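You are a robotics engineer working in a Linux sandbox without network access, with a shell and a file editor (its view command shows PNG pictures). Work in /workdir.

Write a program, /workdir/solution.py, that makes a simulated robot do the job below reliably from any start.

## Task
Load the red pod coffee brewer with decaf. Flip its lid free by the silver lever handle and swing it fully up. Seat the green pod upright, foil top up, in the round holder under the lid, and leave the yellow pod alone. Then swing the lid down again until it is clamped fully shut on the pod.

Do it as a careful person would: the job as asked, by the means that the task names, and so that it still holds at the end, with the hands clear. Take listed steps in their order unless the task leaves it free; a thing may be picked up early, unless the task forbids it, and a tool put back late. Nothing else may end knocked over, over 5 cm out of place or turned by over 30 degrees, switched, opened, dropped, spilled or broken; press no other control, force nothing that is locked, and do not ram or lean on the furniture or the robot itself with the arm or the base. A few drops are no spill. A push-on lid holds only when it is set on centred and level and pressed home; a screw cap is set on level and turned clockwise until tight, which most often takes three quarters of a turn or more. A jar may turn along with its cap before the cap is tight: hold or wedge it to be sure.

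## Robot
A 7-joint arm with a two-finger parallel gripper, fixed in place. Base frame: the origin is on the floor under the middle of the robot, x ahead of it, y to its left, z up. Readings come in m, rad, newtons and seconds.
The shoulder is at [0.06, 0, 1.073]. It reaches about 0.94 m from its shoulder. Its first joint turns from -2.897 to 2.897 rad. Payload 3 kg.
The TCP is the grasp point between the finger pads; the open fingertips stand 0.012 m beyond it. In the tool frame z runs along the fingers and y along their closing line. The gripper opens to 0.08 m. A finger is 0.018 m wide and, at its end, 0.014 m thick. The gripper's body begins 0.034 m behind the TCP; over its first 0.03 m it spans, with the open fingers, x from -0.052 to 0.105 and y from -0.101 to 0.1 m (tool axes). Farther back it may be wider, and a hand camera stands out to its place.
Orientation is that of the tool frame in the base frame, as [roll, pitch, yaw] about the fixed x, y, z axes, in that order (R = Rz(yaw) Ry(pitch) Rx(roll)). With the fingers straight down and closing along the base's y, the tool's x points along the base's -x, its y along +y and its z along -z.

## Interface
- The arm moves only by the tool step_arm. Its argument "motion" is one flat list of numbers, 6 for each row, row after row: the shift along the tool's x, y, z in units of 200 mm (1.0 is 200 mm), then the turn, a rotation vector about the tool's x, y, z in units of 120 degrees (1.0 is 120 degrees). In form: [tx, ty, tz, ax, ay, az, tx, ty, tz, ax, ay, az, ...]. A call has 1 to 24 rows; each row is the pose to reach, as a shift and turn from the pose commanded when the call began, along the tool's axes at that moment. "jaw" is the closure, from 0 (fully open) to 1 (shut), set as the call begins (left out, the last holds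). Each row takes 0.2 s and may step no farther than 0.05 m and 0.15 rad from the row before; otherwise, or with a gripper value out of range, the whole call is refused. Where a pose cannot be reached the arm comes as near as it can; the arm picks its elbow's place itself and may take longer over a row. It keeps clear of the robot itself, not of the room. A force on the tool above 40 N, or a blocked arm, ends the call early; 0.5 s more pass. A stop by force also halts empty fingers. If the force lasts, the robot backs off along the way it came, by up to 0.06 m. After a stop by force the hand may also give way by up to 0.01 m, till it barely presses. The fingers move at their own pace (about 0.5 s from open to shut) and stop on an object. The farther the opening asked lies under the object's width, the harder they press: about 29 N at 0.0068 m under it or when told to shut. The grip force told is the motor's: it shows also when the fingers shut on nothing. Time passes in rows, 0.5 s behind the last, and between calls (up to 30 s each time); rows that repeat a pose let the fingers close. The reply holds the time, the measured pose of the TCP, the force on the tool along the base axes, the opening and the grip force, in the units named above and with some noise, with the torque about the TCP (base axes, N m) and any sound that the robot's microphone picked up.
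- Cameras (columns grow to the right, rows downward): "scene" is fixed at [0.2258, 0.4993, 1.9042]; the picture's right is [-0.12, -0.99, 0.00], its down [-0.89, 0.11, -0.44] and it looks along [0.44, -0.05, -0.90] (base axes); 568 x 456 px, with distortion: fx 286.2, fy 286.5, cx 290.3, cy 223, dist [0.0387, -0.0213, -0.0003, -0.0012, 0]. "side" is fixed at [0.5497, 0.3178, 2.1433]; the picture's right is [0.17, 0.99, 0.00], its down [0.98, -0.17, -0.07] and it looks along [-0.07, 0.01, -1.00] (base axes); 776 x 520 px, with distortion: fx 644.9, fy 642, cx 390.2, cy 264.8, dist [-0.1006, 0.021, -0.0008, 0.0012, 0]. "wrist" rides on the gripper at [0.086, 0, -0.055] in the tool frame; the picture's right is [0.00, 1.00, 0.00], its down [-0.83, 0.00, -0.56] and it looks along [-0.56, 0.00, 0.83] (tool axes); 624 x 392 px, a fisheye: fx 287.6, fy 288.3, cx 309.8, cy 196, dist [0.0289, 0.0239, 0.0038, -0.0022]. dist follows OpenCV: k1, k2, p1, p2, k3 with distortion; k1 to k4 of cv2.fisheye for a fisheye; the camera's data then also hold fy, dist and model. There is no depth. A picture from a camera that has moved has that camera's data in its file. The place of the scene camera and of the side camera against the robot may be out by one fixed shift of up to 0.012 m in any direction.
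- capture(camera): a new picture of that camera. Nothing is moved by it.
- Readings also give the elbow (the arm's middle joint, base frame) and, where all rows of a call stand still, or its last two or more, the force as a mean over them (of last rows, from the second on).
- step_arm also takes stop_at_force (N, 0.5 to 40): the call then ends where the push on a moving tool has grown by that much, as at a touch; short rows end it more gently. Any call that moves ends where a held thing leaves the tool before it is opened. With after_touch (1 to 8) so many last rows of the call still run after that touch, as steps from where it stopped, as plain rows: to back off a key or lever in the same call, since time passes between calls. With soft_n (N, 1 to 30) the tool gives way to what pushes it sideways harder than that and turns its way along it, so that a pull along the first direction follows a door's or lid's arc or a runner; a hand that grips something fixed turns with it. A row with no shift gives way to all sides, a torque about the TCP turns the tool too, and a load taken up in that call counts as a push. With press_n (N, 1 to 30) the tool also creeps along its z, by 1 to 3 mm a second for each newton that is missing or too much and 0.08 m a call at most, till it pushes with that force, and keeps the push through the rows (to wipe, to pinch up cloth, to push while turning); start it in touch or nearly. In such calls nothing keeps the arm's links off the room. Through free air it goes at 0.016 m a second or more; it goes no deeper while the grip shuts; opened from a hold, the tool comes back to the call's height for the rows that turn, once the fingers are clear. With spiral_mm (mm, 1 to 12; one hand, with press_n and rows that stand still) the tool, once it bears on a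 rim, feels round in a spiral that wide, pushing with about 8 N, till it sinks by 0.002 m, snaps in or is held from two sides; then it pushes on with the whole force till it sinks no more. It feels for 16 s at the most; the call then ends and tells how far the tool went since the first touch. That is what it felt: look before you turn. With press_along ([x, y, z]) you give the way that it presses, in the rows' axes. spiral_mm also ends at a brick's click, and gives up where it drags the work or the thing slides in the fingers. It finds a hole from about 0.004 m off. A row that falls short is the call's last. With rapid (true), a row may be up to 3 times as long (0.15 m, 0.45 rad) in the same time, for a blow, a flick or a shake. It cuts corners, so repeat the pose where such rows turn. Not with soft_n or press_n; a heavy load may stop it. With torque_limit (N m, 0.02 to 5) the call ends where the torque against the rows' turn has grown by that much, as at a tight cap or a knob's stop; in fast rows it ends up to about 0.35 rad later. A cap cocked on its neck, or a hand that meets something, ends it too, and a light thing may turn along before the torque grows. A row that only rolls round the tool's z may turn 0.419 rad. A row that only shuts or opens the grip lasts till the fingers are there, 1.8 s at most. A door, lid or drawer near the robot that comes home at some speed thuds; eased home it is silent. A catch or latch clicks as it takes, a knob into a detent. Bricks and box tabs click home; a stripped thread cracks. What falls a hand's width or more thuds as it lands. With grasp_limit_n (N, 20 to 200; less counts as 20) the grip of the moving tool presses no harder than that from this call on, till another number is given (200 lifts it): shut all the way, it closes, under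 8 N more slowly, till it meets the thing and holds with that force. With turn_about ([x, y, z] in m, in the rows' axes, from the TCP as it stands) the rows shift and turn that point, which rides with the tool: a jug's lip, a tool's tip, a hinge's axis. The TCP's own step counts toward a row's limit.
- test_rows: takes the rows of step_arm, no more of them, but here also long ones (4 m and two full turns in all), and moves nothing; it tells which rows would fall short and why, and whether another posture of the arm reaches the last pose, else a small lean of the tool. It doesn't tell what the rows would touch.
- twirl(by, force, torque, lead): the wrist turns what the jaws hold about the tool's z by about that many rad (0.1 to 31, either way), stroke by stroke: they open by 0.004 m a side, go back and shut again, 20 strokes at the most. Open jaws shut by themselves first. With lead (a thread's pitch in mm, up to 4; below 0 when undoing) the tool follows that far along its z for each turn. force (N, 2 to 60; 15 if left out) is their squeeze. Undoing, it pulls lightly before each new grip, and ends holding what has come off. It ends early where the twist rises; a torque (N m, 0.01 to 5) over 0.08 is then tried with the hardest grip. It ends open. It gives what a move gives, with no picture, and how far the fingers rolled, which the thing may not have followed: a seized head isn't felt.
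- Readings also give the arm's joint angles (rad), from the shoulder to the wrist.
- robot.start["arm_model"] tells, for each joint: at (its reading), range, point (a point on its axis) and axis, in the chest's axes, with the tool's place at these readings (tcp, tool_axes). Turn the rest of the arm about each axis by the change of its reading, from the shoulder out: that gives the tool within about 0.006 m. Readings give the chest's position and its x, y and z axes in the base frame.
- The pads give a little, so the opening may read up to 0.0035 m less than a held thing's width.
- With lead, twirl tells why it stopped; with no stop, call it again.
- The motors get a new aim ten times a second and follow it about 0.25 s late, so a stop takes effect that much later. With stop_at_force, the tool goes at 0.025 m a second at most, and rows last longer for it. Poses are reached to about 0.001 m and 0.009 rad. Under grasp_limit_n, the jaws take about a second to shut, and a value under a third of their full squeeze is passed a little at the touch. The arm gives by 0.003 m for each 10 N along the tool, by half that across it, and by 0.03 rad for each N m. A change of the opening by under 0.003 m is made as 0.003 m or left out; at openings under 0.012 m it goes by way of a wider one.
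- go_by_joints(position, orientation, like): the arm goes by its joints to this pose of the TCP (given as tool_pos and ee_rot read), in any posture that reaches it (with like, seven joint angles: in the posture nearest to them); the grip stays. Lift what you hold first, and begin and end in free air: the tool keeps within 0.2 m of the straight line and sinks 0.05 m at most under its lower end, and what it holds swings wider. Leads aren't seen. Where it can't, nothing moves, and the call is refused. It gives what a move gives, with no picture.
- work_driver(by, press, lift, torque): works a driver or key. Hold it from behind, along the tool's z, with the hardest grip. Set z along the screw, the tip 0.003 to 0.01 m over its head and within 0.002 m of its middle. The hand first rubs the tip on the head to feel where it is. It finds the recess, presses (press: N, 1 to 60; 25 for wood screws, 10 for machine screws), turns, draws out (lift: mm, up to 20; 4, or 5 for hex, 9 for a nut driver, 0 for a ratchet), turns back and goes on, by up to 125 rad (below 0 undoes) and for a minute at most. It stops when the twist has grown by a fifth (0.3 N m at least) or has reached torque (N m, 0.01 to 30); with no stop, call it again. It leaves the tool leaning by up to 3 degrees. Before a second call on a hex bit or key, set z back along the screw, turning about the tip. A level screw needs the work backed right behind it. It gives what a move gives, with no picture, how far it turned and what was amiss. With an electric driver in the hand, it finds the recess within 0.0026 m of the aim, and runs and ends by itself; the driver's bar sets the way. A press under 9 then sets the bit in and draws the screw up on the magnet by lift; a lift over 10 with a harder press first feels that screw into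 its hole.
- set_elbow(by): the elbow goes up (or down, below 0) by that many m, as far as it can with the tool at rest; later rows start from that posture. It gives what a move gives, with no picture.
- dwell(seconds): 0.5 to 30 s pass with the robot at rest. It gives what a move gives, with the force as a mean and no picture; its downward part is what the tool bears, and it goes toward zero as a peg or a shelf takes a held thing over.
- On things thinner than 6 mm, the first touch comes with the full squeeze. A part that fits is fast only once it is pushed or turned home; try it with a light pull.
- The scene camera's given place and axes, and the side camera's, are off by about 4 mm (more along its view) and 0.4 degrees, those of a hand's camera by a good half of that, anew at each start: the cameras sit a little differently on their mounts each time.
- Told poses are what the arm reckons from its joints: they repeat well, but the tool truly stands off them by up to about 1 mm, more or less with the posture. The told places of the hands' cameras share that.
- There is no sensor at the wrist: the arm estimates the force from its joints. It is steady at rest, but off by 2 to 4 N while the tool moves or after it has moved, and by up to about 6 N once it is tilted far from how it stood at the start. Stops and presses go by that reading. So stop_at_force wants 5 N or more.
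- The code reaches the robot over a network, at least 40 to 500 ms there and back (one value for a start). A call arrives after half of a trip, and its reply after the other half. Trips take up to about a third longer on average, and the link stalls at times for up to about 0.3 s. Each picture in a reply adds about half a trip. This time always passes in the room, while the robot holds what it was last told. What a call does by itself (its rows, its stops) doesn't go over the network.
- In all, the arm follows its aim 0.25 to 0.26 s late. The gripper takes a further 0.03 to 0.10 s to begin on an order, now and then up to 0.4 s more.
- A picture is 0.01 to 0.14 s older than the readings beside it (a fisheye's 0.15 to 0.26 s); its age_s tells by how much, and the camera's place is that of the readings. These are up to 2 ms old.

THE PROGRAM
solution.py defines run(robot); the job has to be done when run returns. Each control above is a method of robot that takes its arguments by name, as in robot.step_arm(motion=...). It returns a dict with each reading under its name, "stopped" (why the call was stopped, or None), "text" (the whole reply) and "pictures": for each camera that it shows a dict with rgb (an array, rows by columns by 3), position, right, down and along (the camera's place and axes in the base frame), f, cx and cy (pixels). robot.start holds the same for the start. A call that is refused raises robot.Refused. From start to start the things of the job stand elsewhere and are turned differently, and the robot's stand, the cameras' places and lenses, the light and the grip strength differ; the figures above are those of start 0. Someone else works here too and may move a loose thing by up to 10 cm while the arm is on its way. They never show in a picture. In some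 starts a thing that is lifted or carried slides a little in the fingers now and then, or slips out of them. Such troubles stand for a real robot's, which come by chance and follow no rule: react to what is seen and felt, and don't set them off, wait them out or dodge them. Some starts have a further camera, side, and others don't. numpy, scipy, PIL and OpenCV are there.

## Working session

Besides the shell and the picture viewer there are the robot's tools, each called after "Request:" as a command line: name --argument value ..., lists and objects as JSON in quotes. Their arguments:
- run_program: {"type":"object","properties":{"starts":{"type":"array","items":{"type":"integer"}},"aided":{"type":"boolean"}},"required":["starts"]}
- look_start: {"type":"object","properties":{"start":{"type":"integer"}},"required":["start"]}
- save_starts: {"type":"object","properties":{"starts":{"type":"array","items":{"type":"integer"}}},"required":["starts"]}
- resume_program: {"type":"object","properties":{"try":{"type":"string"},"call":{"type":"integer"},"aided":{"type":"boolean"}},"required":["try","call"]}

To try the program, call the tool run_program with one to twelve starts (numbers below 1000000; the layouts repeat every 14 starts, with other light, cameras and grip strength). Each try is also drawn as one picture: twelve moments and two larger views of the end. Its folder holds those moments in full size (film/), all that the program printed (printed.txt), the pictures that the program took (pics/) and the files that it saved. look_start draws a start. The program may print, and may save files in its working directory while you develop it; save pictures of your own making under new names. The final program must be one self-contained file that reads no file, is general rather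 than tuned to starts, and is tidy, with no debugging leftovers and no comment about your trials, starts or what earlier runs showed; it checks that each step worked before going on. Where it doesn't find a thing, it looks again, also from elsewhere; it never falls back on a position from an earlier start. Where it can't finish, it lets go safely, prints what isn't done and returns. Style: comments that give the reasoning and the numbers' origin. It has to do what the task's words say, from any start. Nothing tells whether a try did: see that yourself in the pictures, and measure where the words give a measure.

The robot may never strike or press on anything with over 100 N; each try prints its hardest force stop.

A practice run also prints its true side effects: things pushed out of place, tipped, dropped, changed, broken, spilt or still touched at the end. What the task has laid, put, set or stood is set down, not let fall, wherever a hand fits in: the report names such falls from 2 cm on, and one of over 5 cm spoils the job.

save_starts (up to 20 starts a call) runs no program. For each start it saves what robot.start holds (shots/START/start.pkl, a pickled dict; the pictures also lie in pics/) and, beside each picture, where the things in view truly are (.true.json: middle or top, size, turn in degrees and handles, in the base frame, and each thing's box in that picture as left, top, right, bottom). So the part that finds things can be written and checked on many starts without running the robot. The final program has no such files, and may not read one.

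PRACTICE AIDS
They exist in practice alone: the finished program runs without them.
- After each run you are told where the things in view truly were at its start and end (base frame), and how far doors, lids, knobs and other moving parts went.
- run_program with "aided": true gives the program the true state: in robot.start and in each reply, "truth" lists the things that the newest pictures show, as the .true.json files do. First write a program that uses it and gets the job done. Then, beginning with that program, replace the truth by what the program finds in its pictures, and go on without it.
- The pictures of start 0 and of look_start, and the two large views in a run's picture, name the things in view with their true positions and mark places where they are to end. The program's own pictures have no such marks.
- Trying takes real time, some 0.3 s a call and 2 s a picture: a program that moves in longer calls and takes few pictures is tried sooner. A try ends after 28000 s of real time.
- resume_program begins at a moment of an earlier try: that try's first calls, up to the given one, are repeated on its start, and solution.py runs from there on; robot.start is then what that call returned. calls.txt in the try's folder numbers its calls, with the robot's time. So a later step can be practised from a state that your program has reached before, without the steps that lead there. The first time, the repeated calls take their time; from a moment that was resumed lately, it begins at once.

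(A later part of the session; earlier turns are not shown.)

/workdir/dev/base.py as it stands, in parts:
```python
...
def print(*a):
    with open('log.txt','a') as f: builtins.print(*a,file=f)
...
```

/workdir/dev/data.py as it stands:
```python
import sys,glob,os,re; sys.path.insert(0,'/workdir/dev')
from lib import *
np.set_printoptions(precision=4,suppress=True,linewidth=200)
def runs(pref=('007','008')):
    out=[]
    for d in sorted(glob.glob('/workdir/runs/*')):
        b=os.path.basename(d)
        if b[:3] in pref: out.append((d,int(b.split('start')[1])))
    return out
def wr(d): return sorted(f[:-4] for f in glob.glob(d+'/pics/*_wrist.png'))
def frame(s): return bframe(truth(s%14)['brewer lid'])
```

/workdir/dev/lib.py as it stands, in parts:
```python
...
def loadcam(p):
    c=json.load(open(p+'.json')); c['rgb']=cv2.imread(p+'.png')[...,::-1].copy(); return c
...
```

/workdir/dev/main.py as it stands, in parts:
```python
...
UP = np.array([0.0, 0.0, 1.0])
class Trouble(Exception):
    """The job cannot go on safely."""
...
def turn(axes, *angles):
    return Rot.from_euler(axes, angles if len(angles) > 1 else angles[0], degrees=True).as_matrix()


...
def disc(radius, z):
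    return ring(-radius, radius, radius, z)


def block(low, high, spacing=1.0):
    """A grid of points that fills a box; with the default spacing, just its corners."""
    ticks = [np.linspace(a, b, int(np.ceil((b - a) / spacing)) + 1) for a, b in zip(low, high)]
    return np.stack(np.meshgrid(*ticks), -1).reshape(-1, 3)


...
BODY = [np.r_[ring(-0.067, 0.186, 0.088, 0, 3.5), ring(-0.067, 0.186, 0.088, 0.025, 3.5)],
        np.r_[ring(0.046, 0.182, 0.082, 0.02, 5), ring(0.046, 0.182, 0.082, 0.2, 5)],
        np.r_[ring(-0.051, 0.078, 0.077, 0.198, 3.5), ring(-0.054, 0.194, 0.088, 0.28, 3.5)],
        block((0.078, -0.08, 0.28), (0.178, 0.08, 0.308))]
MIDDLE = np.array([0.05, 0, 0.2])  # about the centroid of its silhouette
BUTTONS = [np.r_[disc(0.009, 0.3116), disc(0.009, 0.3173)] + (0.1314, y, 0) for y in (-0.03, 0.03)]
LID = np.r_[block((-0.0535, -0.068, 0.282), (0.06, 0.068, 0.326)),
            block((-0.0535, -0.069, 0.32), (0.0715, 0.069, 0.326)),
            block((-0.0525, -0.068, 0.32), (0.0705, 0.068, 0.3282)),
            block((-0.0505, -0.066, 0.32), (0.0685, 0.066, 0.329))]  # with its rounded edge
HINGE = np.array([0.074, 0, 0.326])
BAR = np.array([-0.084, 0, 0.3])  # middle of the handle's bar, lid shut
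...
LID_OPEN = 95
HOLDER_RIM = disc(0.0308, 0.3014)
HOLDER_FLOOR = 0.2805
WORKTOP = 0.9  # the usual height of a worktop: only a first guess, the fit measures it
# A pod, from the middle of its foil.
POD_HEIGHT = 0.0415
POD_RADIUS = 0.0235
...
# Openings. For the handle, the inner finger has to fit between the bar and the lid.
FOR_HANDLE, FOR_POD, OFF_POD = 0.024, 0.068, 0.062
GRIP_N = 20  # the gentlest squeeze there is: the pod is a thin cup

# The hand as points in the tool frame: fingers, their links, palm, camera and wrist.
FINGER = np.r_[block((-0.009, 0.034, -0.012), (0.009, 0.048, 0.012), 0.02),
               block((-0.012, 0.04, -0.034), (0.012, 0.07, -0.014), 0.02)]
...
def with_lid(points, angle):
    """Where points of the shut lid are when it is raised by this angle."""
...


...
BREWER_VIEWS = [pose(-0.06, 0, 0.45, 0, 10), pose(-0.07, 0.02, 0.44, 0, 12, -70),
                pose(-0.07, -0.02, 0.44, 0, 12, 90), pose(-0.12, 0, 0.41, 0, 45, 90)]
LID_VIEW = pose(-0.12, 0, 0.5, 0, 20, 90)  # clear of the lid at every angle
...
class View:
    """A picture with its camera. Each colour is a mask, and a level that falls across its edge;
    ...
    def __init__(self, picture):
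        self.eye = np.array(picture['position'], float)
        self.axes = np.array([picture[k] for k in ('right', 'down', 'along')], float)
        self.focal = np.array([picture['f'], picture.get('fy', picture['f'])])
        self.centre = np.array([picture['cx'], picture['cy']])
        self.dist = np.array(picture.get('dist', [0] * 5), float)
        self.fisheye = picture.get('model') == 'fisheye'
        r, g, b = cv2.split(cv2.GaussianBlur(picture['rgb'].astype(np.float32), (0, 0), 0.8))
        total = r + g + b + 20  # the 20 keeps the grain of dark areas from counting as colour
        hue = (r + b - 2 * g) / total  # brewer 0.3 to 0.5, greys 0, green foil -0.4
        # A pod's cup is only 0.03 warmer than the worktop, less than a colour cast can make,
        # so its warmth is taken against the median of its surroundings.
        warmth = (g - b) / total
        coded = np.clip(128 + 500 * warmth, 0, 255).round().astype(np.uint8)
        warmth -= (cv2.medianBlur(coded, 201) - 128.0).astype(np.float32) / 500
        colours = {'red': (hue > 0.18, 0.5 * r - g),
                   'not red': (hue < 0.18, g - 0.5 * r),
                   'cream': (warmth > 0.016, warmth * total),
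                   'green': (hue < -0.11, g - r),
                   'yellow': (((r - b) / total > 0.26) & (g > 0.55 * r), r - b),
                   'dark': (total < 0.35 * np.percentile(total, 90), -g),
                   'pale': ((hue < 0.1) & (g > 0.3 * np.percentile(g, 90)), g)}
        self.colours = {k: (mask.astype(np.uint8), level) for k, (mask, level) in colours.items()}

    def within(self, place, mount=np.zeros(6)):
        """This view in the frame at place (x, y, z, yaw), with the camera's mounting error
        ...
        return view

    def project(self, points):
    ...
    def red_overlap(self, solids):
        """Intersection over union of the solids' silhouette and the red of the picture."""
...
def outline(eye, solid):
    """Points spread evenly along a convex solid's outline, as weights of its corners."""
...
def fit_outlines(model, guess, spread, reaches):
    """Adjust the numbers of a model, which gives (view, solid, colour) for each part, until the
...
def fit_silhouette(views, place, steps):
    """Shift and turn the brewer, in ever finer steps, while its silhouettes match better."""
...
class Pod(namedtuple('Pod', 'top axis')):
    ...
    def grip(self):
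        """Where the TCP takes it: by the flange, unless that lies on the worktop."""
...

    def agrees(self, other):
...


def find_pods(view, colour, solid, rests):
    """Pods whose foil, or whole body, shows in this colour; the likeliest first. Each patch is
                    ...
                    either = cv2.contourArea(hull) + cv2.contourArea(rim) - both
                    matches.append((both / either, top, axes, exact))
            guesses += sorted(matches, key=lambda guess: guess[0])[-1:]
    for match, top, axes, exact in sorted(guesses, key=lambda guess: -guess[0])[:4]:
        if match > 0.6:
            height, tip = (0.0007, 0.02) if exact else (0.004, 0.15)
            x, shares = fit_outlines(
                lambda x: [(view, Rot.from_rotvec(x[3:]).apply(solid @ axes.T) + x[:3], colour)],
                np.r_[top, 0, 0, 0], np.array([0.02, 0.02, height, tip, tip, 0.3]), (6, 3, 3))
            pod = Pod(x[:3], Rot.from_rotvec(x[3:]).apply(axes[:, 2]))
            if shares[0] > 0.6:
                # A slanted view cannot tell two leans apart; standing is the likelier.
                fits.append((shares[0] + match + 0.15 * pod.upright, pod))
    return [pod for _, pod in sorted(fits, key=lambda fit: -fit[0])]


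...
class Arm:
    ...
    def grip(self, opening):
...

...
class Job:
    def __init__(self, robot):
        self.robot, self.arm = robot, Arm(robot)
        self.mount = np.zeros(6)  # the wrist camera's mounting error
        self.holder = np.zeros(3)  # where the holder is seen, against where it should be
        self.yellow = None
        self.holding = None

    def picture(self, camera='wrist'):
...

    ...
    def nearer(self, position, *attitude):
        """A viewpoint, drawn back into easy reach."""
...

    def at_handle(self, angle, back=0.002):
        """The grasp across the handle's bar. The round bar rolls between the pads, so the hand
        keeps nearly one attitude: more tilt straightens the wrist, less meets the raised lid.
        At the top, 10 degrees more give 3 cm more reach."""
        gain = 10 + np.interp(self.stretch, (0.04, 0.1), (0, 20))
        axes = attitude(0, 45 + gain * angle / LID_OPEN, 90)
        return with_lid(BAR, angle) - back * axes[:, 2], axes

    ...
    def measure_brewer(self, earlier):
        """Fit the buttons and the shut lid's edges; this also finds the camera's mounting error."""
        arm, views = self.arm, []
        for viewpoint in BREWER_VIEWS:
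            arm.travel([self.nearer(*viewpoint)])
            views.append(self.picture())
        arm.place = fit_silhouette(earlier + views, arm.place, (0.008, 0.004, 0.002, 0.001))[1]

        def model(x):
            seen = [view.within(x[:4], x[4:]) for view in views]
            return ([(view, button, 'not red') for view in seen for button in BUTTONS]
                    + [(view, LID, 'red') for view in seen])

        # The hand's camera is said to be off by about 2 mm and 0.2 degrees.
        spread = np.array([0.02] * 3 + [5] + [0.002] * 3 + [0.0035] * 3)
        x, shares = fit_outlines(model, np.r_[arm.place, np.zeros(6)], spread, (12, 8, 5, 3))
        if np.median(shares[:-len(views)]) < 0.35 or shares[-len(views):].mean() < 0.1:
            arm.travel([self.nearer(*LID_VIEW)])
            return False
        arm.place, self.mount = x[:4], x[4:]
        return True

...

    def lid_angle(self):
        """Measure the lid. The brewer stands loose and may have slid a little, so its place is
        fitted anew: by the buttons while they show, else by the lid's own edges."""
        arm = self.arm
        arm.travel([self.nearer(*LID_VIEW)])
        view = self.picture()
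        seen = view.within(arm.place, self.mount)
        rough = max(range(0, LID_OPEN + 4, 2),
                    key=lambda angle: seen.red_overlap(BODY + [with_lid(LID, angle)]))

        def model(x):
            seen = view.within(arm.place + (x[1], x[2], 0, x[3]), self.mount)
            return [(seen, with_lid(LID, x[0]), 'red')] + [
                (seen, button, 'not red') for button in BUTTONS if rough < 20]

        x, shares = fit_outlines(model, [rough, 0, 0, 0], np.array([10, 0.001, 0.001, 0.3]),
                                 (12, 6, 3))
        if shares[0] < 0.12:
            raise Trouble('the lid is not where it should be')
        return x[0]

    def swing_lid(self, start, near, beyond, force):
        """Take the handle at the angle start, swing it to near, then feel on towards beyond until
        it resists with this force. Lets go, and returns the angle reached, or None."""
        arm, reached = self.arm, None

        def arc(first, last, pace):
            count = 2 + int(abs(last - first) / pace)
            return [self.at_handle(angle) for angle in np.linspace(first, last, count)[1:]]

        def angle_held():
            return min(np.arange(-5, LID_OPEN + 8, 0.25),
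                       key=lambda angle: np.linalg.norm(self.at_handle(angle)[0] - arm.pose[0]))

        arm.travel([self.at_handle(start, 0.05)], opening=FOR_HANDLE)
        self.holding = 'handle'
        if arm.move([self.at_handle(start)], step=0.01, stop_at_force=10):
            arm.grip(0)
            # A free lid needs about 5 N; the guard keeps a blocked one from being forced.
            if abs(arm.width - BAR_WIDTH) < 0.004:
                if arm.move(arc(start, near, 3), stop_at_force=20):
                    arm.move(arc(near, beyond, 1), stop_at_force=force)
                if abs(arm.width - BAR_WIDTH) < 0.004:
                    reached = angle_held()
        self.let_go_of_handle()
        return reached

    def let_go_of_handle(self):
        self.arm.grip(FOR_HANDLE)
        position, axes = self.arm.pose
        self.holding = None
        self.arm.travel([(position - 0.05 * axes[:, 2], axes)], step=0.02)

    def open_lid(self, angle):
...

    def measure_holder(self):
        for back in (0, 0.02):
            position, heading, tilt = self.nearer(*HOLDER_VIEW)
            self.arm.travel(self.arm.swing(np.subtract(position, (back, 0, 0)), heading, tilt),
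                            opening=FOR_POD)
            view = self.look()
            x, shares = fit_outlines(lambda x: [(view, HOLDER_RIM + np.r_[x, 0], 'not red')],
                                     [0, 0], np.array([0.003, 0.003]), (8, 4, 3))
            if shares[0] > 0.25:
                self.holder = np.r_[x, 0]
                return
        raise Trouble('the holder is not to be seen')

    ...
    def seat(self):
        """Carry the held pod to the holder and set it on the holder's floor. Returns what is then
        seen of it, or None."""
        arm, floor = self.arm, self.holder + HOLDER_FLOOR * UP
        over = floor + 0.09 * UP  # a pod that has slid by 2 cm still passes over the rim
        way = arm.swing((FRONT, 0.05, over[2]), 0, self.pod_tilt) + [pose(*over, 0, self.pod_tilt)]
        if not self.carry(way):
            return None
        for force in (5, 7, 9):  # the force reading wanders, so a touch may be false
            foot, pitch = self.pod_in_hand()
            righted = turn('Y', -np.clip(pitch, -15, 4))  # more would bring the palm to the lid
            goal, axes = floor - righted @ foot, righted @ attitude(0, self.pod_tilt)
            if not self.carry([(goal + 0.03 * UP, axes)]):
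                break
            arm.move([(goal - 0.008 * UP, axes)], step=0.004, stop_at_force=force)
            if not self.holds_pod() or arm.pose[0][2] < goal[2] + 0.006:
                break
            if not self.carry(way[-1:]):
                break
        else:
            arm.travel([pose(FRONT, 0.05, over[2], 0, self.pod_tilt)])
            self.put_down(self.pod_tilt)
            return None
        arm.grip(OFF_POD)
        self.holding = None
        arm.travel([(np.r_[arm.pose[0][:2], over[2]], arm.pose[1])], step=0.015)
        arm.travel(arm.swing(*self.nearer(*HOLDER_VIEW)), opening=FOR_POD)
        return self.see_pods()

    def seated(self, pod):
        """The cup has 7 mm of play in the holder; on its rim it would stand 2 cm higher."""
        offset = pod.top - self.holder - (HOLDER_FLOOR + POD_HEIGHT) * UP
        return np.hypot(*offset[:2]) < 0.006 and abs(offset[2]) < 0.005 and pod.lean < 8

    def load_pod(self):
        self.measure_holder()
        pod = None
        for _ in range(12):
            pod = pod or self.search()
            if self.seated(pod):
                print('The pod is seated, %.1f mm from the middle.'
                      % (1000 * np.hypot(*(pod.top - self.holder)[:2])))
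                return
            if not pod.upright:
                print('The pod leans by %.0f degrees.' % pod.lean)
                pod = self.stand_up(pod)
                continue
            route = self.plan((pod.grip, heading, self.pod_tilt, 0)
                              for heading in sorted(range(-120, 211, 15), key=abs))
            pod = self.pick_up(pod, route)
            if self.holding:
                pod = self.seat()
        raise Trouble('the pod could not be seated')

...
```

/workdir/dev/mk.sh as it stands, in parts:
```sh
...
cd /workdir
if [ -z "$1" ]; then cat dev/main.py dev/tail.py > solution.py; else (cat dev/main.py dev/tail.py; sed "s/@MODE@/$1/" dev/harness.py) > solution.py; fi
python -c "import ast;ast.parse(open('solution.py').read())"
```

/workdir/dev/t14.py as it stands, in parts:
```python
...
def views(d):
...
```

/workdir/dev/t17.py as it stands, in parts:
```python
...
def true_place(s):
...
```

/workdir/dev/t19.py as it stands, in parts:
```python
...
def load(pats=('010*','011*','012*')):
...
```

View /tmp/m.png

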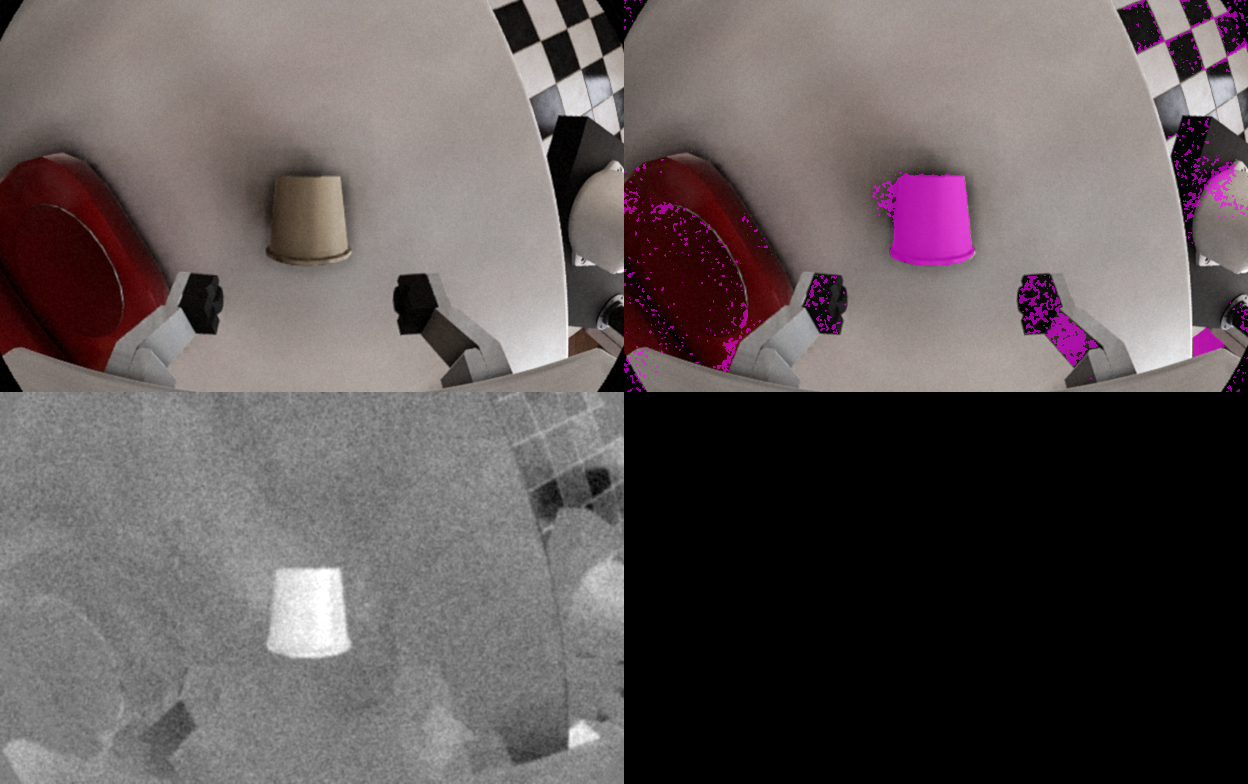

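```bash
cd /workdir && python - <<'EOF'
s=open('dev/main.py').read()
def rep(a,b,n=1):
    global s
    assert s.count(a)==n,(a,s.count(a))
    s=s.replace(a,b)
rep('''        warmth = (g - b) / total
        coded = np.clip(128 + 500 * warmth, 0, 255).round().astype(np.uint8)
        warmth -= (cv2.medianBlur(coded, 201) - 128.0).astype(np.float32) / 500
''','''        coded = np.clip(128 + 500 * (g - b) / total, 0, 255).round().astype(np.uint8)
        warmth = g - b - total * (cv2.medianBlur(coded, 201).astype(np.float32) - 128) / 500
        bright = np.percentile(total, 90)
''')
rep("""'cream': (warmth > 0.016, warmth * total),""","""'cream': (cv2.blur(warmth, (3, 3)) > 0.008 * (total + bright), warmth),""")
rep("""total < 0.35 * np.percentile(total, 90)""","""total < 0.35 * bright""")
rep("tip, tip, 0.3]), (6, 3, 3))","tip, tip, 0.3]), (9, 5, 3))")
rep('''BUTTONS = [np.r_[disc(0.009, 0.3116), disc(0.009, 0.3173)] + (0.1314, y, 0) for y in (-0.03, 0.03)]
LID = np.r_[block((-0.0535, -0.068, 0.282), (0.06, 0.068, 0.326)),
            block((-0.0535, -0.069, 0.32), (0.0715, 0.069, 0.326)),
            block((-0.0525, -0.068, 0.32), (0.0705, 0.068, 0.3282)),
            block((-0.0505, -0.066, 0.32), (0.0685, 0.066, 0.329))]  # with its rounded edge
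''','''BUTTONS = [np.r_[disc(0.009, 0.3096), disc(0.009, 0.3156)] + (0.1326, y, 0) for y in (-0.03, 0.03)]
LID = np.r_[block((-0.052, -0.0684, 0.282), (0.06, 0.0684, 0.3247)),
            block((-0.052, -0.0694, 0.32), (0.0717, 0.0694, 0.3247)),
            block((-0.051, -0.0684, 0.32), (0.0707, 0.0684, 0.3269)),
            block((-0.049, -0.0664, 0.32), (0.0687, 0.0664, 0.3277))]  # with its rounded edge
''')
rep('''# The hand as points in the tool frame: fingers, their links, palm, camera and wrist.
''','''# The hand as points in the tool frame: a pad when shut; fingers, links, palm, camera and wrist.
PAD = block((-0.0088, -0.0002, -0.004), (0.0088, 0.009, 0.011))
''')
rep('''        """Fit the buttons and the shut lid's edges; this also finds the camera's mounting error."""
        arm, views = self.arm, []
        for viewpoint in BREWER_VIEWS:
            arm.travel([self.nearer(*viewpoint)])
            views.append(self.picture())
        arm.place = fit_silhouette(earlier + views, arm.place, (0.008, 0.004, 0.002, 0.001))[1]

        def model(x):
            seen = [view.within(x[:4], x[4:]) for view in views]
            return ([(view, button, 'not red') for view in seen for button in BUTTONS]
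                    + [(view, LID, 'red') for view in seen])

        # The hand's camera is said to be off by about 2 mm and 0.2 degrees.
        spread = np.array([0.02] * 3 + [5] + [0.002] * 3 + [0.0035] * 3)
        x, shares = fit_outlines(model, np.r_[arm.place, np.zeros(6)], spread, (12, 8, 5, 3))
        if np.median(shares[:-len(views)]) < 0.35 or shares[-len(views):].mean() < 0.1:
            arm.travel([self.nearer(*LID_VIEW)])
            return False
''','''        """Fit the buttons and the shut lid's edges. The hand's own pads are fitted along with
        them, since they show how far the camera sits off its told place."""
        arm, rough, views, hands = self.arm, self.arm.place, [], []
        for viewpoint in BREWER_VIEWS:
            arm.travel([self.nearer(*viewpoint)], opening=0.08)
            views.append(self.picture())
            position, axes = arm.pose
            hands.append([((PAD + (0, arm.width / 2, 0)) * (1, side, 1)) @ axes.T + position
                          for side in (-1, 1)])
        arm.place = fit_silhouette(earlier + views, rough, (0.008, 0.004, 0.002, 0.001))[1]

        def model(x):
            parts = []
            for view, pads in zip(views, hands):
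                seen, own = view.within(x[:4], x[4:]), view.within(rough, x[4:])
                parts += [(seen, LID, 'red')] + [(seen, button, 'not red') for button in BUTTONS]
                parts += [(own, pad, 'dark') for pad in pads]
            return parts

        # The hand's camera is said to be off by about 2 mm and 0.2 degrees.
        spread = np.array([0.02] * 3 + [5] + [0.002] * 3 + [0.0035] * 3)
        x, shares = fit_outlines(model, np.r_[arm.place, np.zeros(6)], spread, (12, 8, 5, 3))
        shares = shares.reshape(len(views), -1)
        # Most of the lid's outline is red against red, and shows no edge.
        if shares[:, 0].mean() < 0.1 or np.median(shares[:, 1:3]) < 0.35:
            arm.travel([self.nearer(*LID_VIEW)])
            return False
''')
rep('''    def at_handle(self, angle, back=0.002):
        """The grasp across the handle's bar. The round bar rolls between the pads, so the hand
        keeps nearly one attitude: more tilt straightens the wrist, less meets the raised lid.
        At the top, 10 degrees more give 3 cm more reach."""
        gain = 10 + np.interp(self.stretch, (0.04, 0.1), (0, 20))
''','''    def at_handle(self, angle, back=0.004):
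        """The grasp with the handle's bar across the middle of the pads. The round bar rolls
        between them, so the hand keeps nearly one attitude: more tilt straightens the wrist,
        less meets the raised lid. At the top, 10 degrees more give 3 cm more reach."""
        gain = np.interp(self.stretch, (0.04, 0.08), (10, 20))
''')
a=s.index("    def lid_angle(self):"); b=s.index("    def swing_lid(")
s=s[:a]+'''    def lid_angle(self):
        """Measure the lid. The brewer stands loose and may have slid, so its place is fitted anew,
        by the buttons or the holder, whichever the lid does not hide."""
        arm = self.arm
        arm.travel([self.nearer(*LID_VIEW)])
        view = self.picture()
        seen = view.within(arm.place, self.mount)
        rough = max(range(0, LID_OPEN + 4, 2),
                    key=lambda angle: seen.red_overlap(BODY + [with_lid(LID, angle)]))
        marks = BUTTONS if rough < 50 else [HOLDER_RIM]

        def model(x):
            seen = view.within(arm.place + (x[1], x[2], 0, x[3]), self.mount)
            return [(seen, with_lid(LID, x[0]), 'red')] + [(seen, m, 'not red') for m in marks]

        x, shares = fit_outlines(model, [rough, 0, 0, 0], np.array([10, 0.005, 0.005, 0.5]),
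                                 (18, 12, 6, 3))
        if shares[0] < 0.12:
            raise Trouble('the lid is not where it should be')
        if np.hypot(x[1], x[2]) > 0.0025:  # less than this is within the error of one picture
            arm.place = arm.place + (x[1], x[2], 0, x[3])
        return x[0]

'''+s[b:]
rep('''        arm.travel([self.at_handle(start, 0.05)], opening=FOR_HANDLE)
''','''        # The closing fingers draw the lid to the hand's line, which it cannot reach beyond its
        # stop: gripped there, the bar would sit at the back of the pads and roll off them.
        start = min(start, LID_OPEN - 2)
        arm.travel([self.at_handle(start, 0.05)], opening=FOR_HANDLE)
''')
rep('''        self.arm.grip(FOR_HANDLE)
        position, axes = self.arm.pose
        self.holding = None
        self.arm.travel([(position - 0.05 * axes[:, 2], axes)], step=0.02)
''','''        """As soon as the inner finger has room, open wider, so that no pad can hook the bar."""
        self.arm.grip(FOR_HANDLE)
        position, axes = self.arm.pose
        self.holding = None
        self.arm.travel([(position - 0.008 * axes[:, 2], axes)])
        self.arm.travel([(position - 0.05 * axes[:, 2], axes)], step=0.015, opening=OFF_HANDLE)
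''')
rep("FOR_HANDLE, FOR_POD, OFF_POD = 0.024, 0.068, 0.062","FOR_HANDLE, OFF_HANDLE, FOR_POD, OFF_POD = 0.024, 0.036, 0.068, 0.062")
open('dev/main.py','w').write(s)
EOF
cat > dev/t21.py <<'EOF'
# replay the seeing on saved runs with the new calibration
import sys; sys.path.insert(0,'/workdir/dev')
from t17 import *
import types
class FakeArm(m.Arm):
    def travel(self,*a,**k):
        r,f=self.queue.pop(0); self.reply=dict(self.reply,**r[2]); self.file=f
def job_for(d):
    s=int(d.split('start')[1]); st=start(s%14)
    V=list(views(d)); j=m.Job(types.SimpleNamespace(start=st)); j.arm=FakeArm(j.robot)
    j.picture=lambda: m.View(loadcam(j.arm.file))
    j.arm.queue=[v for v in V if v[0][0].startswith('measure_brewer')][:4]
    if len(j.arm.queue)<4: return None,V,s
    j.arm.place=j.arm.queue[0][0][3]
    assert j.measure_brewer([])
    return j,V,s
if __name__=='__main__':
  _f=m.fit_outlines; last=[]
  def ff(*a):
    r=_f(*a); last[:]=r; return r
  m.fit_outlines=ff
  for pat in sys.argv[1:]:
    for d in sorted(glob.glob('/workdir/runs/'+pat)):
        if not os.path.exists(d+'/reads.pkl'): continue
        j,V,s=job_for(d)
        if j is None: continue
        P,B=true_place(s); place=j.arm.place.copy(); out=[]
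        for v in V:
            j.arm.place=place.copy()
            if v[0][0].startswith('lid_angle'):
                j.arm.queue=[v]; a=j.lid_angle(); out.append('%.1f %s %s'%(a,(1000*np.r_[last[0][1:3],0]@B)[:2].round(1),last[1].round(2)))
            if 'measure_holder' in v[0][0]:
                j.arm.queue=[v]; j.measure_holder(); out.append('H%s'%(1000*j.holder[:2]).round(1))
        print(os.path.basename(d),(1000*(place[:3]-P[:3])@B).round(1),' | '.join(out))
EOF
python dev/t21.py '01[012]*'; python dev/t14.py '01[12]*' | grep -v "G (" | cut -c1-130 | grep -v "start7 \(0[6-9]\|1\)"
```

```text
010_start14 [-0.4  0.4 -0.1] 99.0 [-1.5  0.6] [0.3  0.77] | H[-2.  -0.1] | 95.1 [ 3.6 -2.5] [0.39 0.34] | -0.0 [ 0.8 -0.2] [0.22 0.94 0.94]
010_start16 [ 1.   0.  -0.1] 99.0 [-2.   1.1] [0.3  0.97] | H[-2.2 -0.2] | 98.8 [-1.8  0.4] [0.28 0.61] | 0.4 [ 0.5 -0.4] [0.22 0.81 0.88]
010_start19 [ 0.9  1.3 -1.1] 94.2 [-1.4  0.9] [0.19 0.83] | H[-1.7 -0.4] | 95.2 [ 3.1 -3.3] [0.31 0.27] | 0.4 [ 1.  -0.2] [0.23 0.66 0.84]
010_start21 [-0.3 -0.7  0.1] 99.6 [-1.7  0.3] [0.31 0.72] | H[-1.5 -0. ] | 95.5 [ 4.4 -3.4] [0.39 0.36] | 0.0 [ 0.6 -0. ] [0.22 0.89 0.84]
010_start22 [-0.3 -0.4  0.3] 98.7 [-0.9  0.5] [0.31 0.73] | H[-1.8  0.3] | 95.1 [ 3.7 -3.8] [0.44 0.23] | -0.1 [-2.7 -0.5] [0.23 0.95 1.  ]
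010_start24 [-0.2  0.1  0.2] 93.8 [-1.2  0.9] [0.25 0.91] | H[-1.9 -0.1] | 94.9 [ 3.  -3.4] [0.44 0.22] | 0.4 [ 0.4 -0.4] [0.23 0.67 0.97]
011_start0 [0.5 0.7 0. ] 92.9 [-1.1  0.6] [0.16 0.91] | H[-1.8 -0.4] | 94.3 [ 3.6 -3.5] [0.38 0.22] | 0.0 [ 0.9 -0. ] [0.22 0.92 0.84]
011_start2 [-0.6 -0.5 -0.2] 97.6 [-2.1  0.6] [0.28 0.83] | H[-2.6 -0.1] | 97.3 [-1.3  0.4] [0.3  0.62] | 0.2 [-0.6  0.2] [0.23 0.95 0.98]
011_start3 [-0.4 -0.2  0.8] 97.2 [-1.4  0.6] [0.3 1. ] | H[-1.1 -0.5] | 97.1 [-1.1  0.3] [0.31 0.64] | 0.2 [ 0.4 -0.1] [0.22 0.81 0.8 ]
011_start4 [-0.   0.4 -0.7] 97.4 [-1.6  0.8] [0.3  0.78] | H[-1.4 -0.3]
011_start5 [-0.1  0.   0.3] 97.3 [-1.9  0.8] [0.3  0.92] | H[-1.1 -0.4] | 96.5 [-1.6  0.2] [0.31 0.58] | 0.1 [0.1 0.4] [0.23 0.75 0.88]
012_start1 [ 1.2 -0.2 -0.1] 92.9 [-2.4  0.3] [0.23 0.7 ] | H[-3.9 -0.4] | 89.3 [ 7.9 -2.6] [0.28 0.27] | 0.2 [0.5 0.1] [0.23 0.75 0.62]
012_start11 [-0.8  0.4  0.2] 96.2 [-1.7 -0.6] [0.47 0.69] | H[-2.9 -0.5] | 93.5 [ 3.  -2.9] [0.44 0.19] | 0.3 [-2.8 -0.6] [0.23 0.83 0.83]
012_start12 [-0.  -0.8  0.3] 98.2 [-1.1  0.1] [0.28 0.78] | H[-1.9 -0.1] | 98.1 [-1.   0.1] [0.3  0.59]
012_start4 [-0.3  0.5 -0.6] 98.5 [-1.4  0.1] [0.33 0.75] | H[-1.5 -0.4] | 97.7 [-0.2 -1.5] [0.34 0.23] | 0.4 [-0.3  0.1] [0.23 0.8  1.  ]
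012_start7 [ 0.9 -0.2 -0.6] 97.2 [-2.1  0.7] [0.3  0.89] | H[-2.6 -0.2]
012_start9 [-0.3 -0.7 -0.5] 93.2 [-1.   0.3] [0.23 0.84] | H[-1.6 -0.6] | 93.2 [-0.8  0.2] [0.23 0.62] | 0.2 [ 0.8 -0.1] [0.23 0.92 0.86]
start0 054 G  Y (-236 293 42 l0 f0) C (-189 165 24 l80 f34) (-203 153 -0 l180 f0) 0.1s
start0 061 G  Y (-234 292 41 l0 f0) C (-187 165 23 l80 f33) (-235 316 23 l80 f91) (-234 301 -0 l180 f0) (-204 159 -0 l180 f0) 0.1s
start2 068 G  Y (-237 296 42 l0 f0) C (-161 184 23 l80 f119) 0.1s
start3 056 G  Y (-237 294 42 l0 f0) C (-229 93 23 l80 f54) 0.1s
start4 054 G  Y (-237 294 42 l0 f0) C (-190 52 23 l80 f-107) 0.1s
start4 057 G  Y (-237 295 42 l0 f0) C (-190 52 23 l80 f-107) (-183 68 -0 l180 f0) (-242 296 0 l179 f0) 0.1s
start4 064 G  Y (-236 295 42 l0 f0) C (-189 52 23 l80 f-107) (-256 306 23 l80 f148) (-185 70 -0 l180 f0) 0.1s
start4 068 G  Y  C  0.0s
start4 070 G  Y (-237 294 42 l0 f0) C (-190 52 23 l80 f-108) 0.1s
start5 054 G  Y (-238 295 42 l0 f0) C (-228 157 23 l80 f117) 0.1s
start1 056 G  Y (-236 293 42 l0 f0) C (-264 166 23 l80 f-110) 0.1s
start1 060 G  Y (-235 294 42 l0 f0) C (-263 166 23 l80 f-109) 0.1s
start11 058 G  Y  C (-176 90 23 l79 f137) 0.1s
start12 062 G  Y  C (-128 73 23 l80 f106) 0.1s
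start4 054 G  Y (-236 294 42 l0 f0) C (-192 52 23 l80 f-109) 0.1s
start4 058 G  Y  C (-191 53 23 l80 f-109) 0.0s
start7 053 G  Y (-237 294 42 l0 f0) C (-177 63 23 l80 f61) 0.1s
start7 056 G  Y  C (-176 63 24 l80 f61) 0.1s
start9 058 G  Y (-238 294 42 l0 f0) C (-131 204 23 l80 f114) 0.1s
start9 062 G  Y  C (-131 204 23 l80 f115) 0.1s
```

```bash
cd /workdir && cat > dev/t22.py <<'EOF'
import sys; sys.path.insert(0,'/workdir/dev')
from t21 import *
ims=[]
for d,ang,k in (('012_start7',92.4,0),('012_start4',94,1)):
    j,V,s=job_for('/workdir/runs/'+d)
    f=[f for r,f in V if r[0].startswith('lid_angle')][k]
    c=loadcam(f); v=m.View(c).within(j.arm.place,j.mount)
    im=cv2.resize((255*(c['rgb'][0:250,250:550,::-1]/255.)**0.6).astype(np.uint8),None,fx=3.2,fy=3.2,interpolation=cv2.INTER_CUBIC)
    P=lambda X:((v.project(X)-[250,0]+0.5)*3.2).round().astype(np.int32)
    for solid in (m.with_lid(m.LID,ang),m.HOLDER_RIM):
        for q in P(m.outline(v.eye,solid)@solid): cv2.circle(im,tuple(q),2,(0,255,0),-1)
    for q in P(m.with_lid(m.LID[:8],ang)): cv2.circle(im,tuple(q),3,(255,255,0),-1)
    ims.append(im)
cv2.imwrite('/tmp/m.png',np.vstack(ims))
EOF
python dev/t22.py
```

```text
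(no output)
```

View /tmp/m.png

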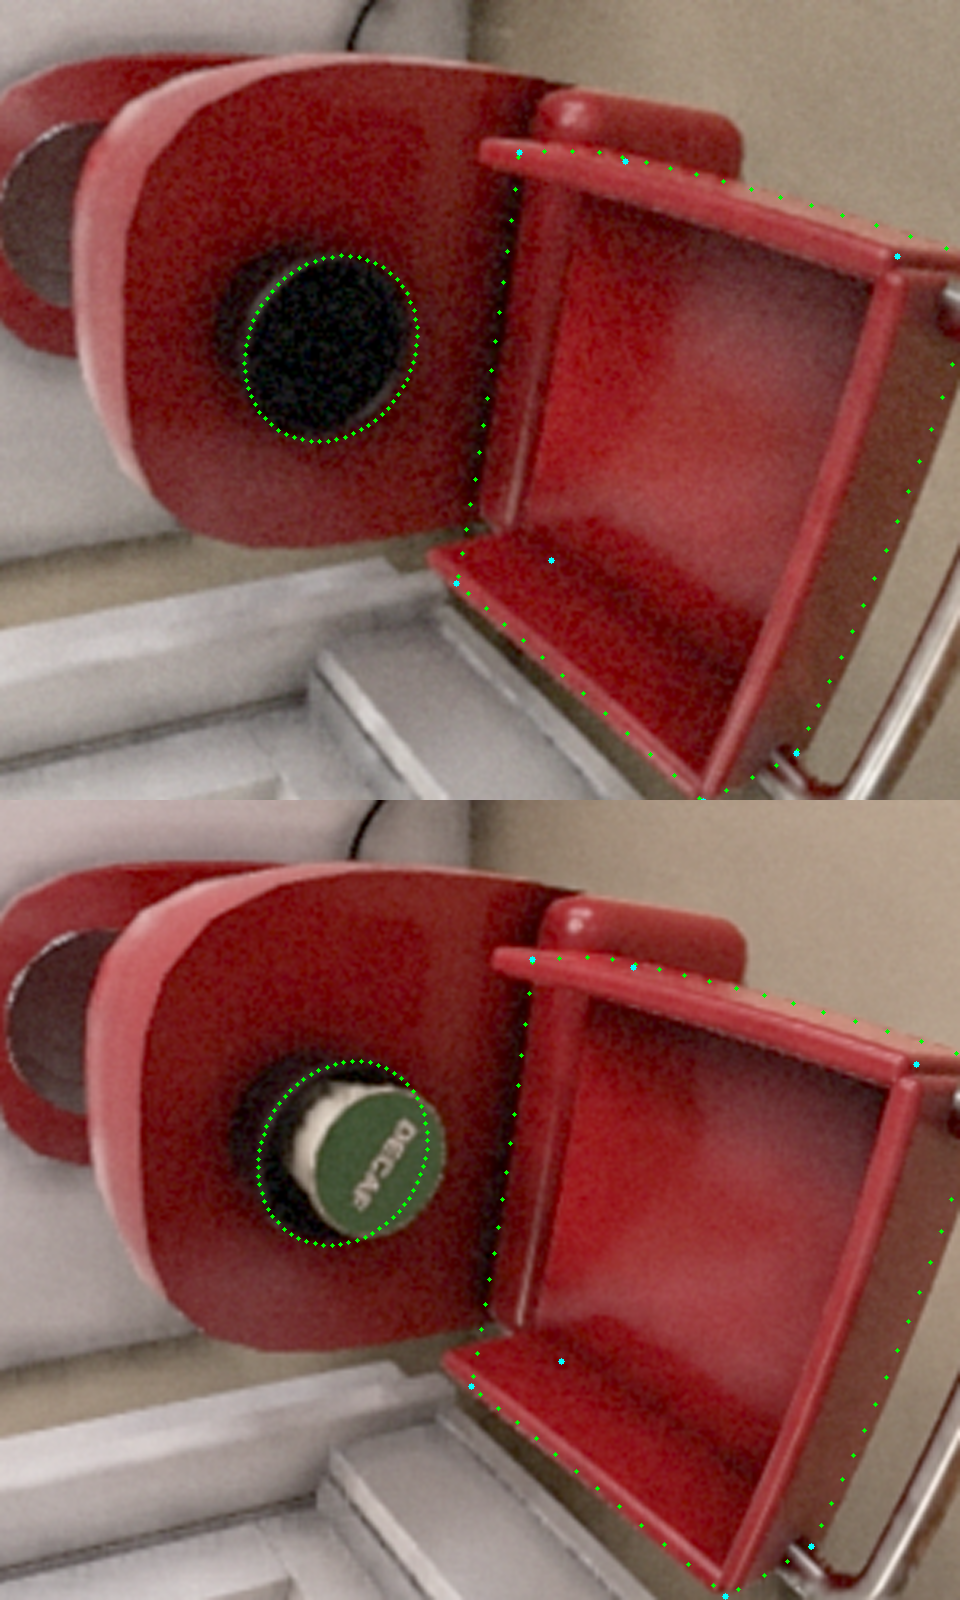

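```bash
cd /workdir && cat > dev/t23.py <<'EOF'
import sys; sys.path.insert(0,'/workdir/dev')
from t21 import *
J=[]; seen=set()
for d in sorted(glob.glob('/workdir/runs/01[012]*'))[::-1]:
    if not os.path.exists(d+'/reads.pkl'): continue
    s=int(d.split('start')[1])
    j,V,s=job_for(d)
    if j: J.append((d,j,[(r[0],m.View(loadcam(f)).within(j.arm.place,j.mount),r) for r,f in V if not r[0].startswith(('measure_brewer','find_brewer'))]))
# rim
HV=[v for d,j,V in J for n,v,r in V if 'measure_holder' in n]
x,sh=m.fit_outlines(lambda x:[(v,m.disc(x[0],x[1])+(x[2],x[3],0),'not red') for v in HV],[0.0308,0.2995,0,0],np.array([.002,.002,1e-4,1e-4]),(6,4,3,3)); print('rim',x,sh.mean())
x,sh=m.fit_outlines(lambda x:[(v,np.r_[m.disc(x[0],x[1]),m.disc(x[4],0.28)]+(x[2],x[3],0),'not red') for v in HV],[0.0308,0.2995,0,0,0.03],np.array([.002,.002,1e-4,1e-4,.002]),(6,4,3,3)); print('cyl',x,sh.mean())
rim=m.disc(x[0],x[1]); cyl=np.r_[rim,m.disc(x[4],0.28)]
for solid in (rim,cyl):
    o=np.array([m.fit_outlines(lambda x:[(v,solid+np.r_[x,0],'not red')],[0,0],np.array([.01,.01]),(16,8,4,3))[0] for v in HV]); print((1000*o.mean(0)).round(2),(1000*o.std(0)).round(2))
# lid
LV=[(d,[v for n,v,r in V if n.startswith('lid_angle')][0]) for d,j,V in J]
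known={'011_start4':92.4,'012_start7':92.4}
def lid(g): return np.r_[m.block((g[3],-g[1],g[0]),(g[2],g[1],0.3247)),m.LID[8:]]
n=len(LV)
x,sh=m.fit_outlines(lambda x:[(v,m.with_lid(lid(x[:4]),a),'red') for (d,v),a in zip(LV,x[4:])],np.r_[0.279,0.069,0.07,-0.052,[known.get(os.path.basename(d),93.2) for d,v in LV]],np.r_[.003,.001,.003,.001,[0.1 if os.path.basename(d) in known else 0.7 for d,v in LV]],(8,5,3,3))
print(x.round(4),sh.round(2))
L=lid(x[:4])
print([round(m.fit_outlines(lambda x:[(v,m.with_lid(L,x[0]),'red')],[94],np.array([10]),(12,6,3))[0][0],1) for d,v in LV])
# foil height on the worktop (two views) and in the holder
for d,j,V in J[:12]:
    P=[v for n,v,r in V if 'see_pods' in n]
    a=[m.find_pods(v,'green',m.FOIL,m.STANDING) for v in P[:2]]
    if a[0] and a[1] and a[0][0].agrees(a[1][0]):
        x,sh=m.fit_outlines(lambda x:[(v,m.disc(x[3],0)+x[:3],'green') for v in P[:2]],np.r_[a[1][0].top,0.0226],np.array([.01,.01,.01,.002]),(4,3,3))
        b=m.find_pods(P[-1],'green',m.FOIL,m.STANDING)
        print(os.path.basename(d),x[2:].round(4),(1000*(a[0][0].top-a[1][0].top)).round(1),b[0].top.round(4) if b else '')
EOF
python dev/t23.py
```

```text
rim [ 0.0311  0.2993  0.     -0.0001] 0.6957720588235294
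cyl [ 0.0311  0.2993 -0.     -0.0001  0.0328] 0.6011029411764706
[-0.06 -0.26] [0.53 0.24]
[-0.18 -0.21] [0.62 0.28]
[ 0.2791  0.0667  0.0717 -0.0549 93.3402 92.4041 93.4535 93.4354 92.3793 92.8372 92.6379 92.4103 92.9506 92.8593 93.249  93.8328 93.6657 93.6394 93.5157 93.5642 93.6031] [0.28 0.44 0.48 0.48 0.42 0.27 0.45 0.45 0.47 0.39 0.25 0.39 0.47 0.42 0.31 0.44 0.42]
[np.float64(93.4), np.float64(92.6), np.float64(93.6), np.float64(93.6), np.float64(91.4), np.float64(91.6), np.float64(92.3), np.float64(92.7), np.float64(92.8), np.float64(92.7), np.float64(93.3), np.float64(94.3), np.float64(93.9), np.float64(94.0), np.float64(93.8), np.float64(93.8), np.float64(93.8)]
012_start7 [0.041  0.0225] [0.7 0.  0. ] 
012_start4 [0.0403 0.0228] [ 0.6 -1.4  0. ] [-0.0002  0.0027  0.3222]
012_start12 [0.0404 0.0226] [ 0.8 -1.5  0.1] [-0.0004  0.      0.3221]
012_start11 [0.0407 0.0225] [ 0.4 -3.1  0.1] [-0.0032 -0.001   0.3221]
012_start1 [0.041  0.0226] [ 1.3 -0.6  0.1] [-0.0039  0.0004  0.3222]
011_start5 [0.0409 0.0226] [0.9 0.4 0.1] [-0.0015  0.0015  0.3225]
011_start4 [0.0405 0.0228] [-0.  -1.5  0. ] 
011_start3 [0.0406 0.0226] [ 0.4 -1.1  0.1] [-0.0006 -0.0004  0.3219]
011_start2 [0.0385 0.0228] [-1.5 -0.9  0. ] [-0.0025 -0.0003  0.3225]
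011_start0 [0.0391 0.023 ] [ 1.5 -2.1  0.1] [-0.0011 -0.0004  0.322 ]
010_start24 [0.0409 0.0225] [0.2 0.6 0.1] [-0.0018  0.0001  0.3222]
```

```bash
cd /workdir && sed -i 's/np.r_\[.003,.001,.003,.001,/np.r_[.003,.0002,.0002,.00005,/; s/np.r_\[0.279,0.069,0.07,-0.052/np.r_[0.279,0.068,0.0717,-0.052/' dev/t23.py && python dev/t23.py | sed -n 5,6p | sed 's/np.float64//g'
```

```text
[ 0.2805  0.068   0.0717 -0.052  93.2627 92.394  93.2795 93.2476 93.2392 92.8273 93.1502 92.3991 93.2616 93.0954 93.2092 93.6306 93.3808 93.3434 93.3138 93.3483 93.3954] [0.28 0.2  0.27 0.28 0.17 0.27 0.2  0.25 0.25 0.25 0.19 0.27 0.25 0.22 0.25 0.28 0.27]
[(93.3), (96.1), (97.2), (97.2), (94.1), (91.8), (96.1), (96.4), (96.3), (96.3), (93.3), (94.7), (98.0), (98.2), (93.7), (97.6), (97.7)]
```

```bash
cd /workdir && python - <<'EOF'
s=open('dev/main.py').read()
def rep(a,b,n=1):
    global s
    assert s.count(a)==n,(a,s.count(a))
    s=s.replace(a,b)
rep("block((-0.052, -0.0684, 0.282), (0.06, 0.0684, 0.3247)),","block((-0.055, -0.067, 0.279), (0.0717, 0.067, 0.3247)),")
rep("HOLDER_RIM = disc(0.0308, 0.3014)\nHOLDER_FLOOR = 0.2805","HOLDER_RIM = disc(0.0311, 0.2993)\nHOLDER_FLOOR = 0.281")
rep("POD_HEIGHT = 0.0415","POD_HEIGHT = 0.041")
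rep('''        """Measure the lid. The brewer stands loose and may have slid, so its place is fitted anew,
        by the buttons or the holder, whichever the lid does not hide."""
''','''        """Measure the lid. The brewer stands loose and may have slid, so its place is fitted anew
        by the buttons, which show until the lid is about half up."""
''')
rep('''        marks = BUTTONS if rough < 50 else [HOLDER_RIM]
''','''        marks, slide = (BUTTONS, 0.005) if rough < 50 else ([], 0.0002)
''')
rep('''        x, shares = fit_outlines(model, [rough, 0, 0, 0], np.array([10, 0.005, 0.005, 0.5]),
                                 (18, 12, 6, 3))
''','''        spread = np.array([10, slide, slide, 100 * slide])
        x, shares = fit_outlines(model, [rough, 0, 0, 0], spread, (18, 12, 6, 3))
''')
rep('''        if np.hypot(x[1], x[2]) > 0.0025:  # less than this is within the error of one picture
            arm.place = arm.place + (x[1], x[2], 0, x[3])
''','''        arm.place = arm.place + (x[1], x[2], 0, x[3])
''')
rep('''        self.holder = np.zeros(3)  # where the holder is seen, against where it should be
''','')
rep('''    def measure_holder(self):
        for back''','''    def measure_holder(self):
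        """Centre the frame on the holder's rim, in case the brewer has slid under the pull."""
        for back''')
rep('''[0, 0], np.array([0.003, 0.003]), (8, 4, 3))
            if shares[0] > 0.25:
                self.holder = np.r_[x, 0]
''','''[0, 0], np.array([0.01, 0.01]), (16, 8, 4, 3))
            if shares[0] > 0.25:
                shift = turn('Z', self.arm.place[3]) @ np.r_[x, 0]
                self.arm.place = self.arm.place + np.r_[shift, 0]
''')
rep("self.arm, self.holder + HOLDER_FLOOR * UP","self.arm, HOLDER_FLOOR * UP")
rep("pod.top - self.holder - (HOLDER","pod.top - (HOLDER")
rep('''                print('The pod is seated, %.1f mm from the middle.'
                      % (1000 * np.hypot(*(pod.top - self.holder)[:2])))''','''                print('The pod is seated, %.1f mm off centre.' % (1000 * np.hypot(*pod.top[:2])))''')
open('dev/main.py','w').write(s)
t=open('dev/t21.py').read()
t=t.replace("out.append('H%s'%(1000*j.holder[:2]).round(1))","out.append('H%s'%(1000*(j.arm.place-P)[:3]@B)[:2].round(1))")
open('dev/t21.py','w').write(t)
EOF
python dev/t21.py '01[012]*'; cat > dev/t24.py <<'EOF'
import sys; sys.path.insert(0,'/workdir/dev')
from t21 import *
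d='/workdir/runs/013_start12'; reads=pickle.load(open(d+'/reads.pkl','rb'))
files=wr(d); cams=[json.load(open(f+'.json')) for f in files]
def match(r):
    p=np.array(r[2]['tool_pos']); R=Rot.from_euler('xyz',r[2]['ee_rot']).as_matrix(); e=p+R@[0.086,0,-0.055]
    return files[int(np.argmin([np.linalg.norm(e-c['position']) for c in cams]))]
import t21
lv=[f for f,c in zip(files,cams) if abs(c['position'][2]-1.45)<0.02 and np.linalg.norm(np.array(c['position'])-json.load(open(files[-1]+'.json'))['position'])<0.005]
t21.views=lambda d:[(r,match(r)) for r in reads]
j,V,s=job_for(d); P,B=true_place(12); place=j.arm.place.copy()
for f in lv:
    j.arm.place=place.copy(); j.arm.queue=[(reads[-1],f)]
    print(f[-9:],j.lid_angle(),1000*(j.arm.place-P)[:3]@B)
EOF
python dev/t24.py
```

```text
010_start14 [-0.4  0.4 -0.1] 93.9 [ 0. -0.] [0.45] | H[-0.5  0.4] | 93.7 [0. 0.] [0.41] | 0.2 [0.5 0. ] [0.27 0.8  0.91]
010_start16 [0.9 0.  0. ] 93.8 [0. 0.] [0.42] | H[ 0.6 -0.2] | 93.7 [0. 0.] [0.47] | 0.4 [ 0.5 -0.3] [0.25 0.78 0.86]
010_start19 [ 0.5  1.3 -0.8] 93.8 [0. 0.] [0.3] | H[0.8 0.9] | 94.4 [0. 0.] [0.34] | 0.6 [ 1.1 -0.1] [0.28 0.66 0.86]
010_start21 [-0.4 -0.7  0.2] 94.0 [ 0. -0.] [0.41] | H[ 0.  -0.8] | 94.1 [0. 0.] [0.41] | 0.2 [0.6 0.1] [0.25 0.86 0.86]
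010_start22 [-0.3 -0.4  0.3] 94.0 [0. 0.] [0.47] | H[-0.2 -0. ] | 93.7 [0. 0.] [0.47] | 0.1 [-2.7 -0.4] [0.27 0.95 1.  ]
010_start24 [-0.4  0.1  0.3] 94.4 [0. 0.] [0.39] | H[-0.3  0. ] | 94.3 [0. 0.] [0.41] | 0.5 [ 0.4 -0.3] [0.25 0.66 0.95]
011_start0 [ 1.2  0.6 -0.5] 93.3 [0. 0.] [0.27] | H[0.9 0.3] | 93.0 [0. 0.] [0.25] | 0.3 [0.5 0.3] [0.23 0.92 0.86]
011_start2 [-1.  -0.4  0. ] 92.7 [0. 0.] [0.42] | H[-1.5 -0.6] | 92.8 [0. 0.] [0.39] | 0.4 [-0.5  0.3] [0.25 0.94 0.97]
011_start3 [-0.3 -0.2  0.7] 92.8 [0. 0.] [0.45] | H[ 0.3 -0.7] | 92.9 [0. 0.] [0.45] | 0.3 [0.4 0.1] [0.27 0.81 0.8 ]
011_start4 [ 0.   0.4 -0.7] 92.7 [0. 0.] [0.45] | H[0.5 0.1]
011_start5 [0.2 0.  0.1] 92.3 [0. 0.] [0.45] | H[ 0.8 -0.4] | 92.1 [0. 0.] [0.45] | 0.3 [-0.   0.5] [0.25 0.75 0.88]
012_start1 [ 0.6 -0.2  0.1] 92.2 [ 0. -0.] [0.25] | H[-0.1 -0.6] | 92.4 [ 0. -0.] [0.27] | -0.1 [0.8 0.1] [0.25 0.72 0.62]
012_start11 [-1.3  0.4  0.3] 91.5 [ 0. -0.] [0.41] | H[-1.2 -0.1] | 91.3 [ 0. -0.] [0.42] | 0.4 [-2.5 -0.6] [0.27 0.83 0.83]
012_start12 [ 0.2 -0.8  0.2] 93.6 [0. 0.] [0.48] | H[ 0.1 -1. ] | 93.5 [0. 0.] [0.47]
012_start4 [-0.2  0.5 -0.7] 93.6 [0. 0.] [0.45] | H[ 0.3 -0. ] | 93.8 [0. 0.] [0.47] | 0.5 [-0.4  0.2] [0.25 0.8  1.  ]
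012_start7 [ 0.5 -0.1 -0.3] 92.5 [-0.  0.] [0.41] | H[-0.1 -0.5]
012_start9 [-0.2 -0.7 -0.5] 93.5 [0. 0.] [0.28] | H[-0.1 -1.3] | 93.6 [0. 0.] [0.27] | 0.4 [0.7 0.1] [0.25 0.92 0.84]
037_wrist 93.75912622017293 [-0.0307 -0.8114  0.3435]
112_wrist 93.6233401839771 [-0.0276 -0.8139  0.3435]
127_wrist 42.81153635631578 [-13.5009  -0.4261   0.3435]
140_wrist 42.56627095640194 [-13.7909  -0.3122   0.3435]
154_wrist 41.81194995782971 [-13.6478  -0.1913   0.3435]
```

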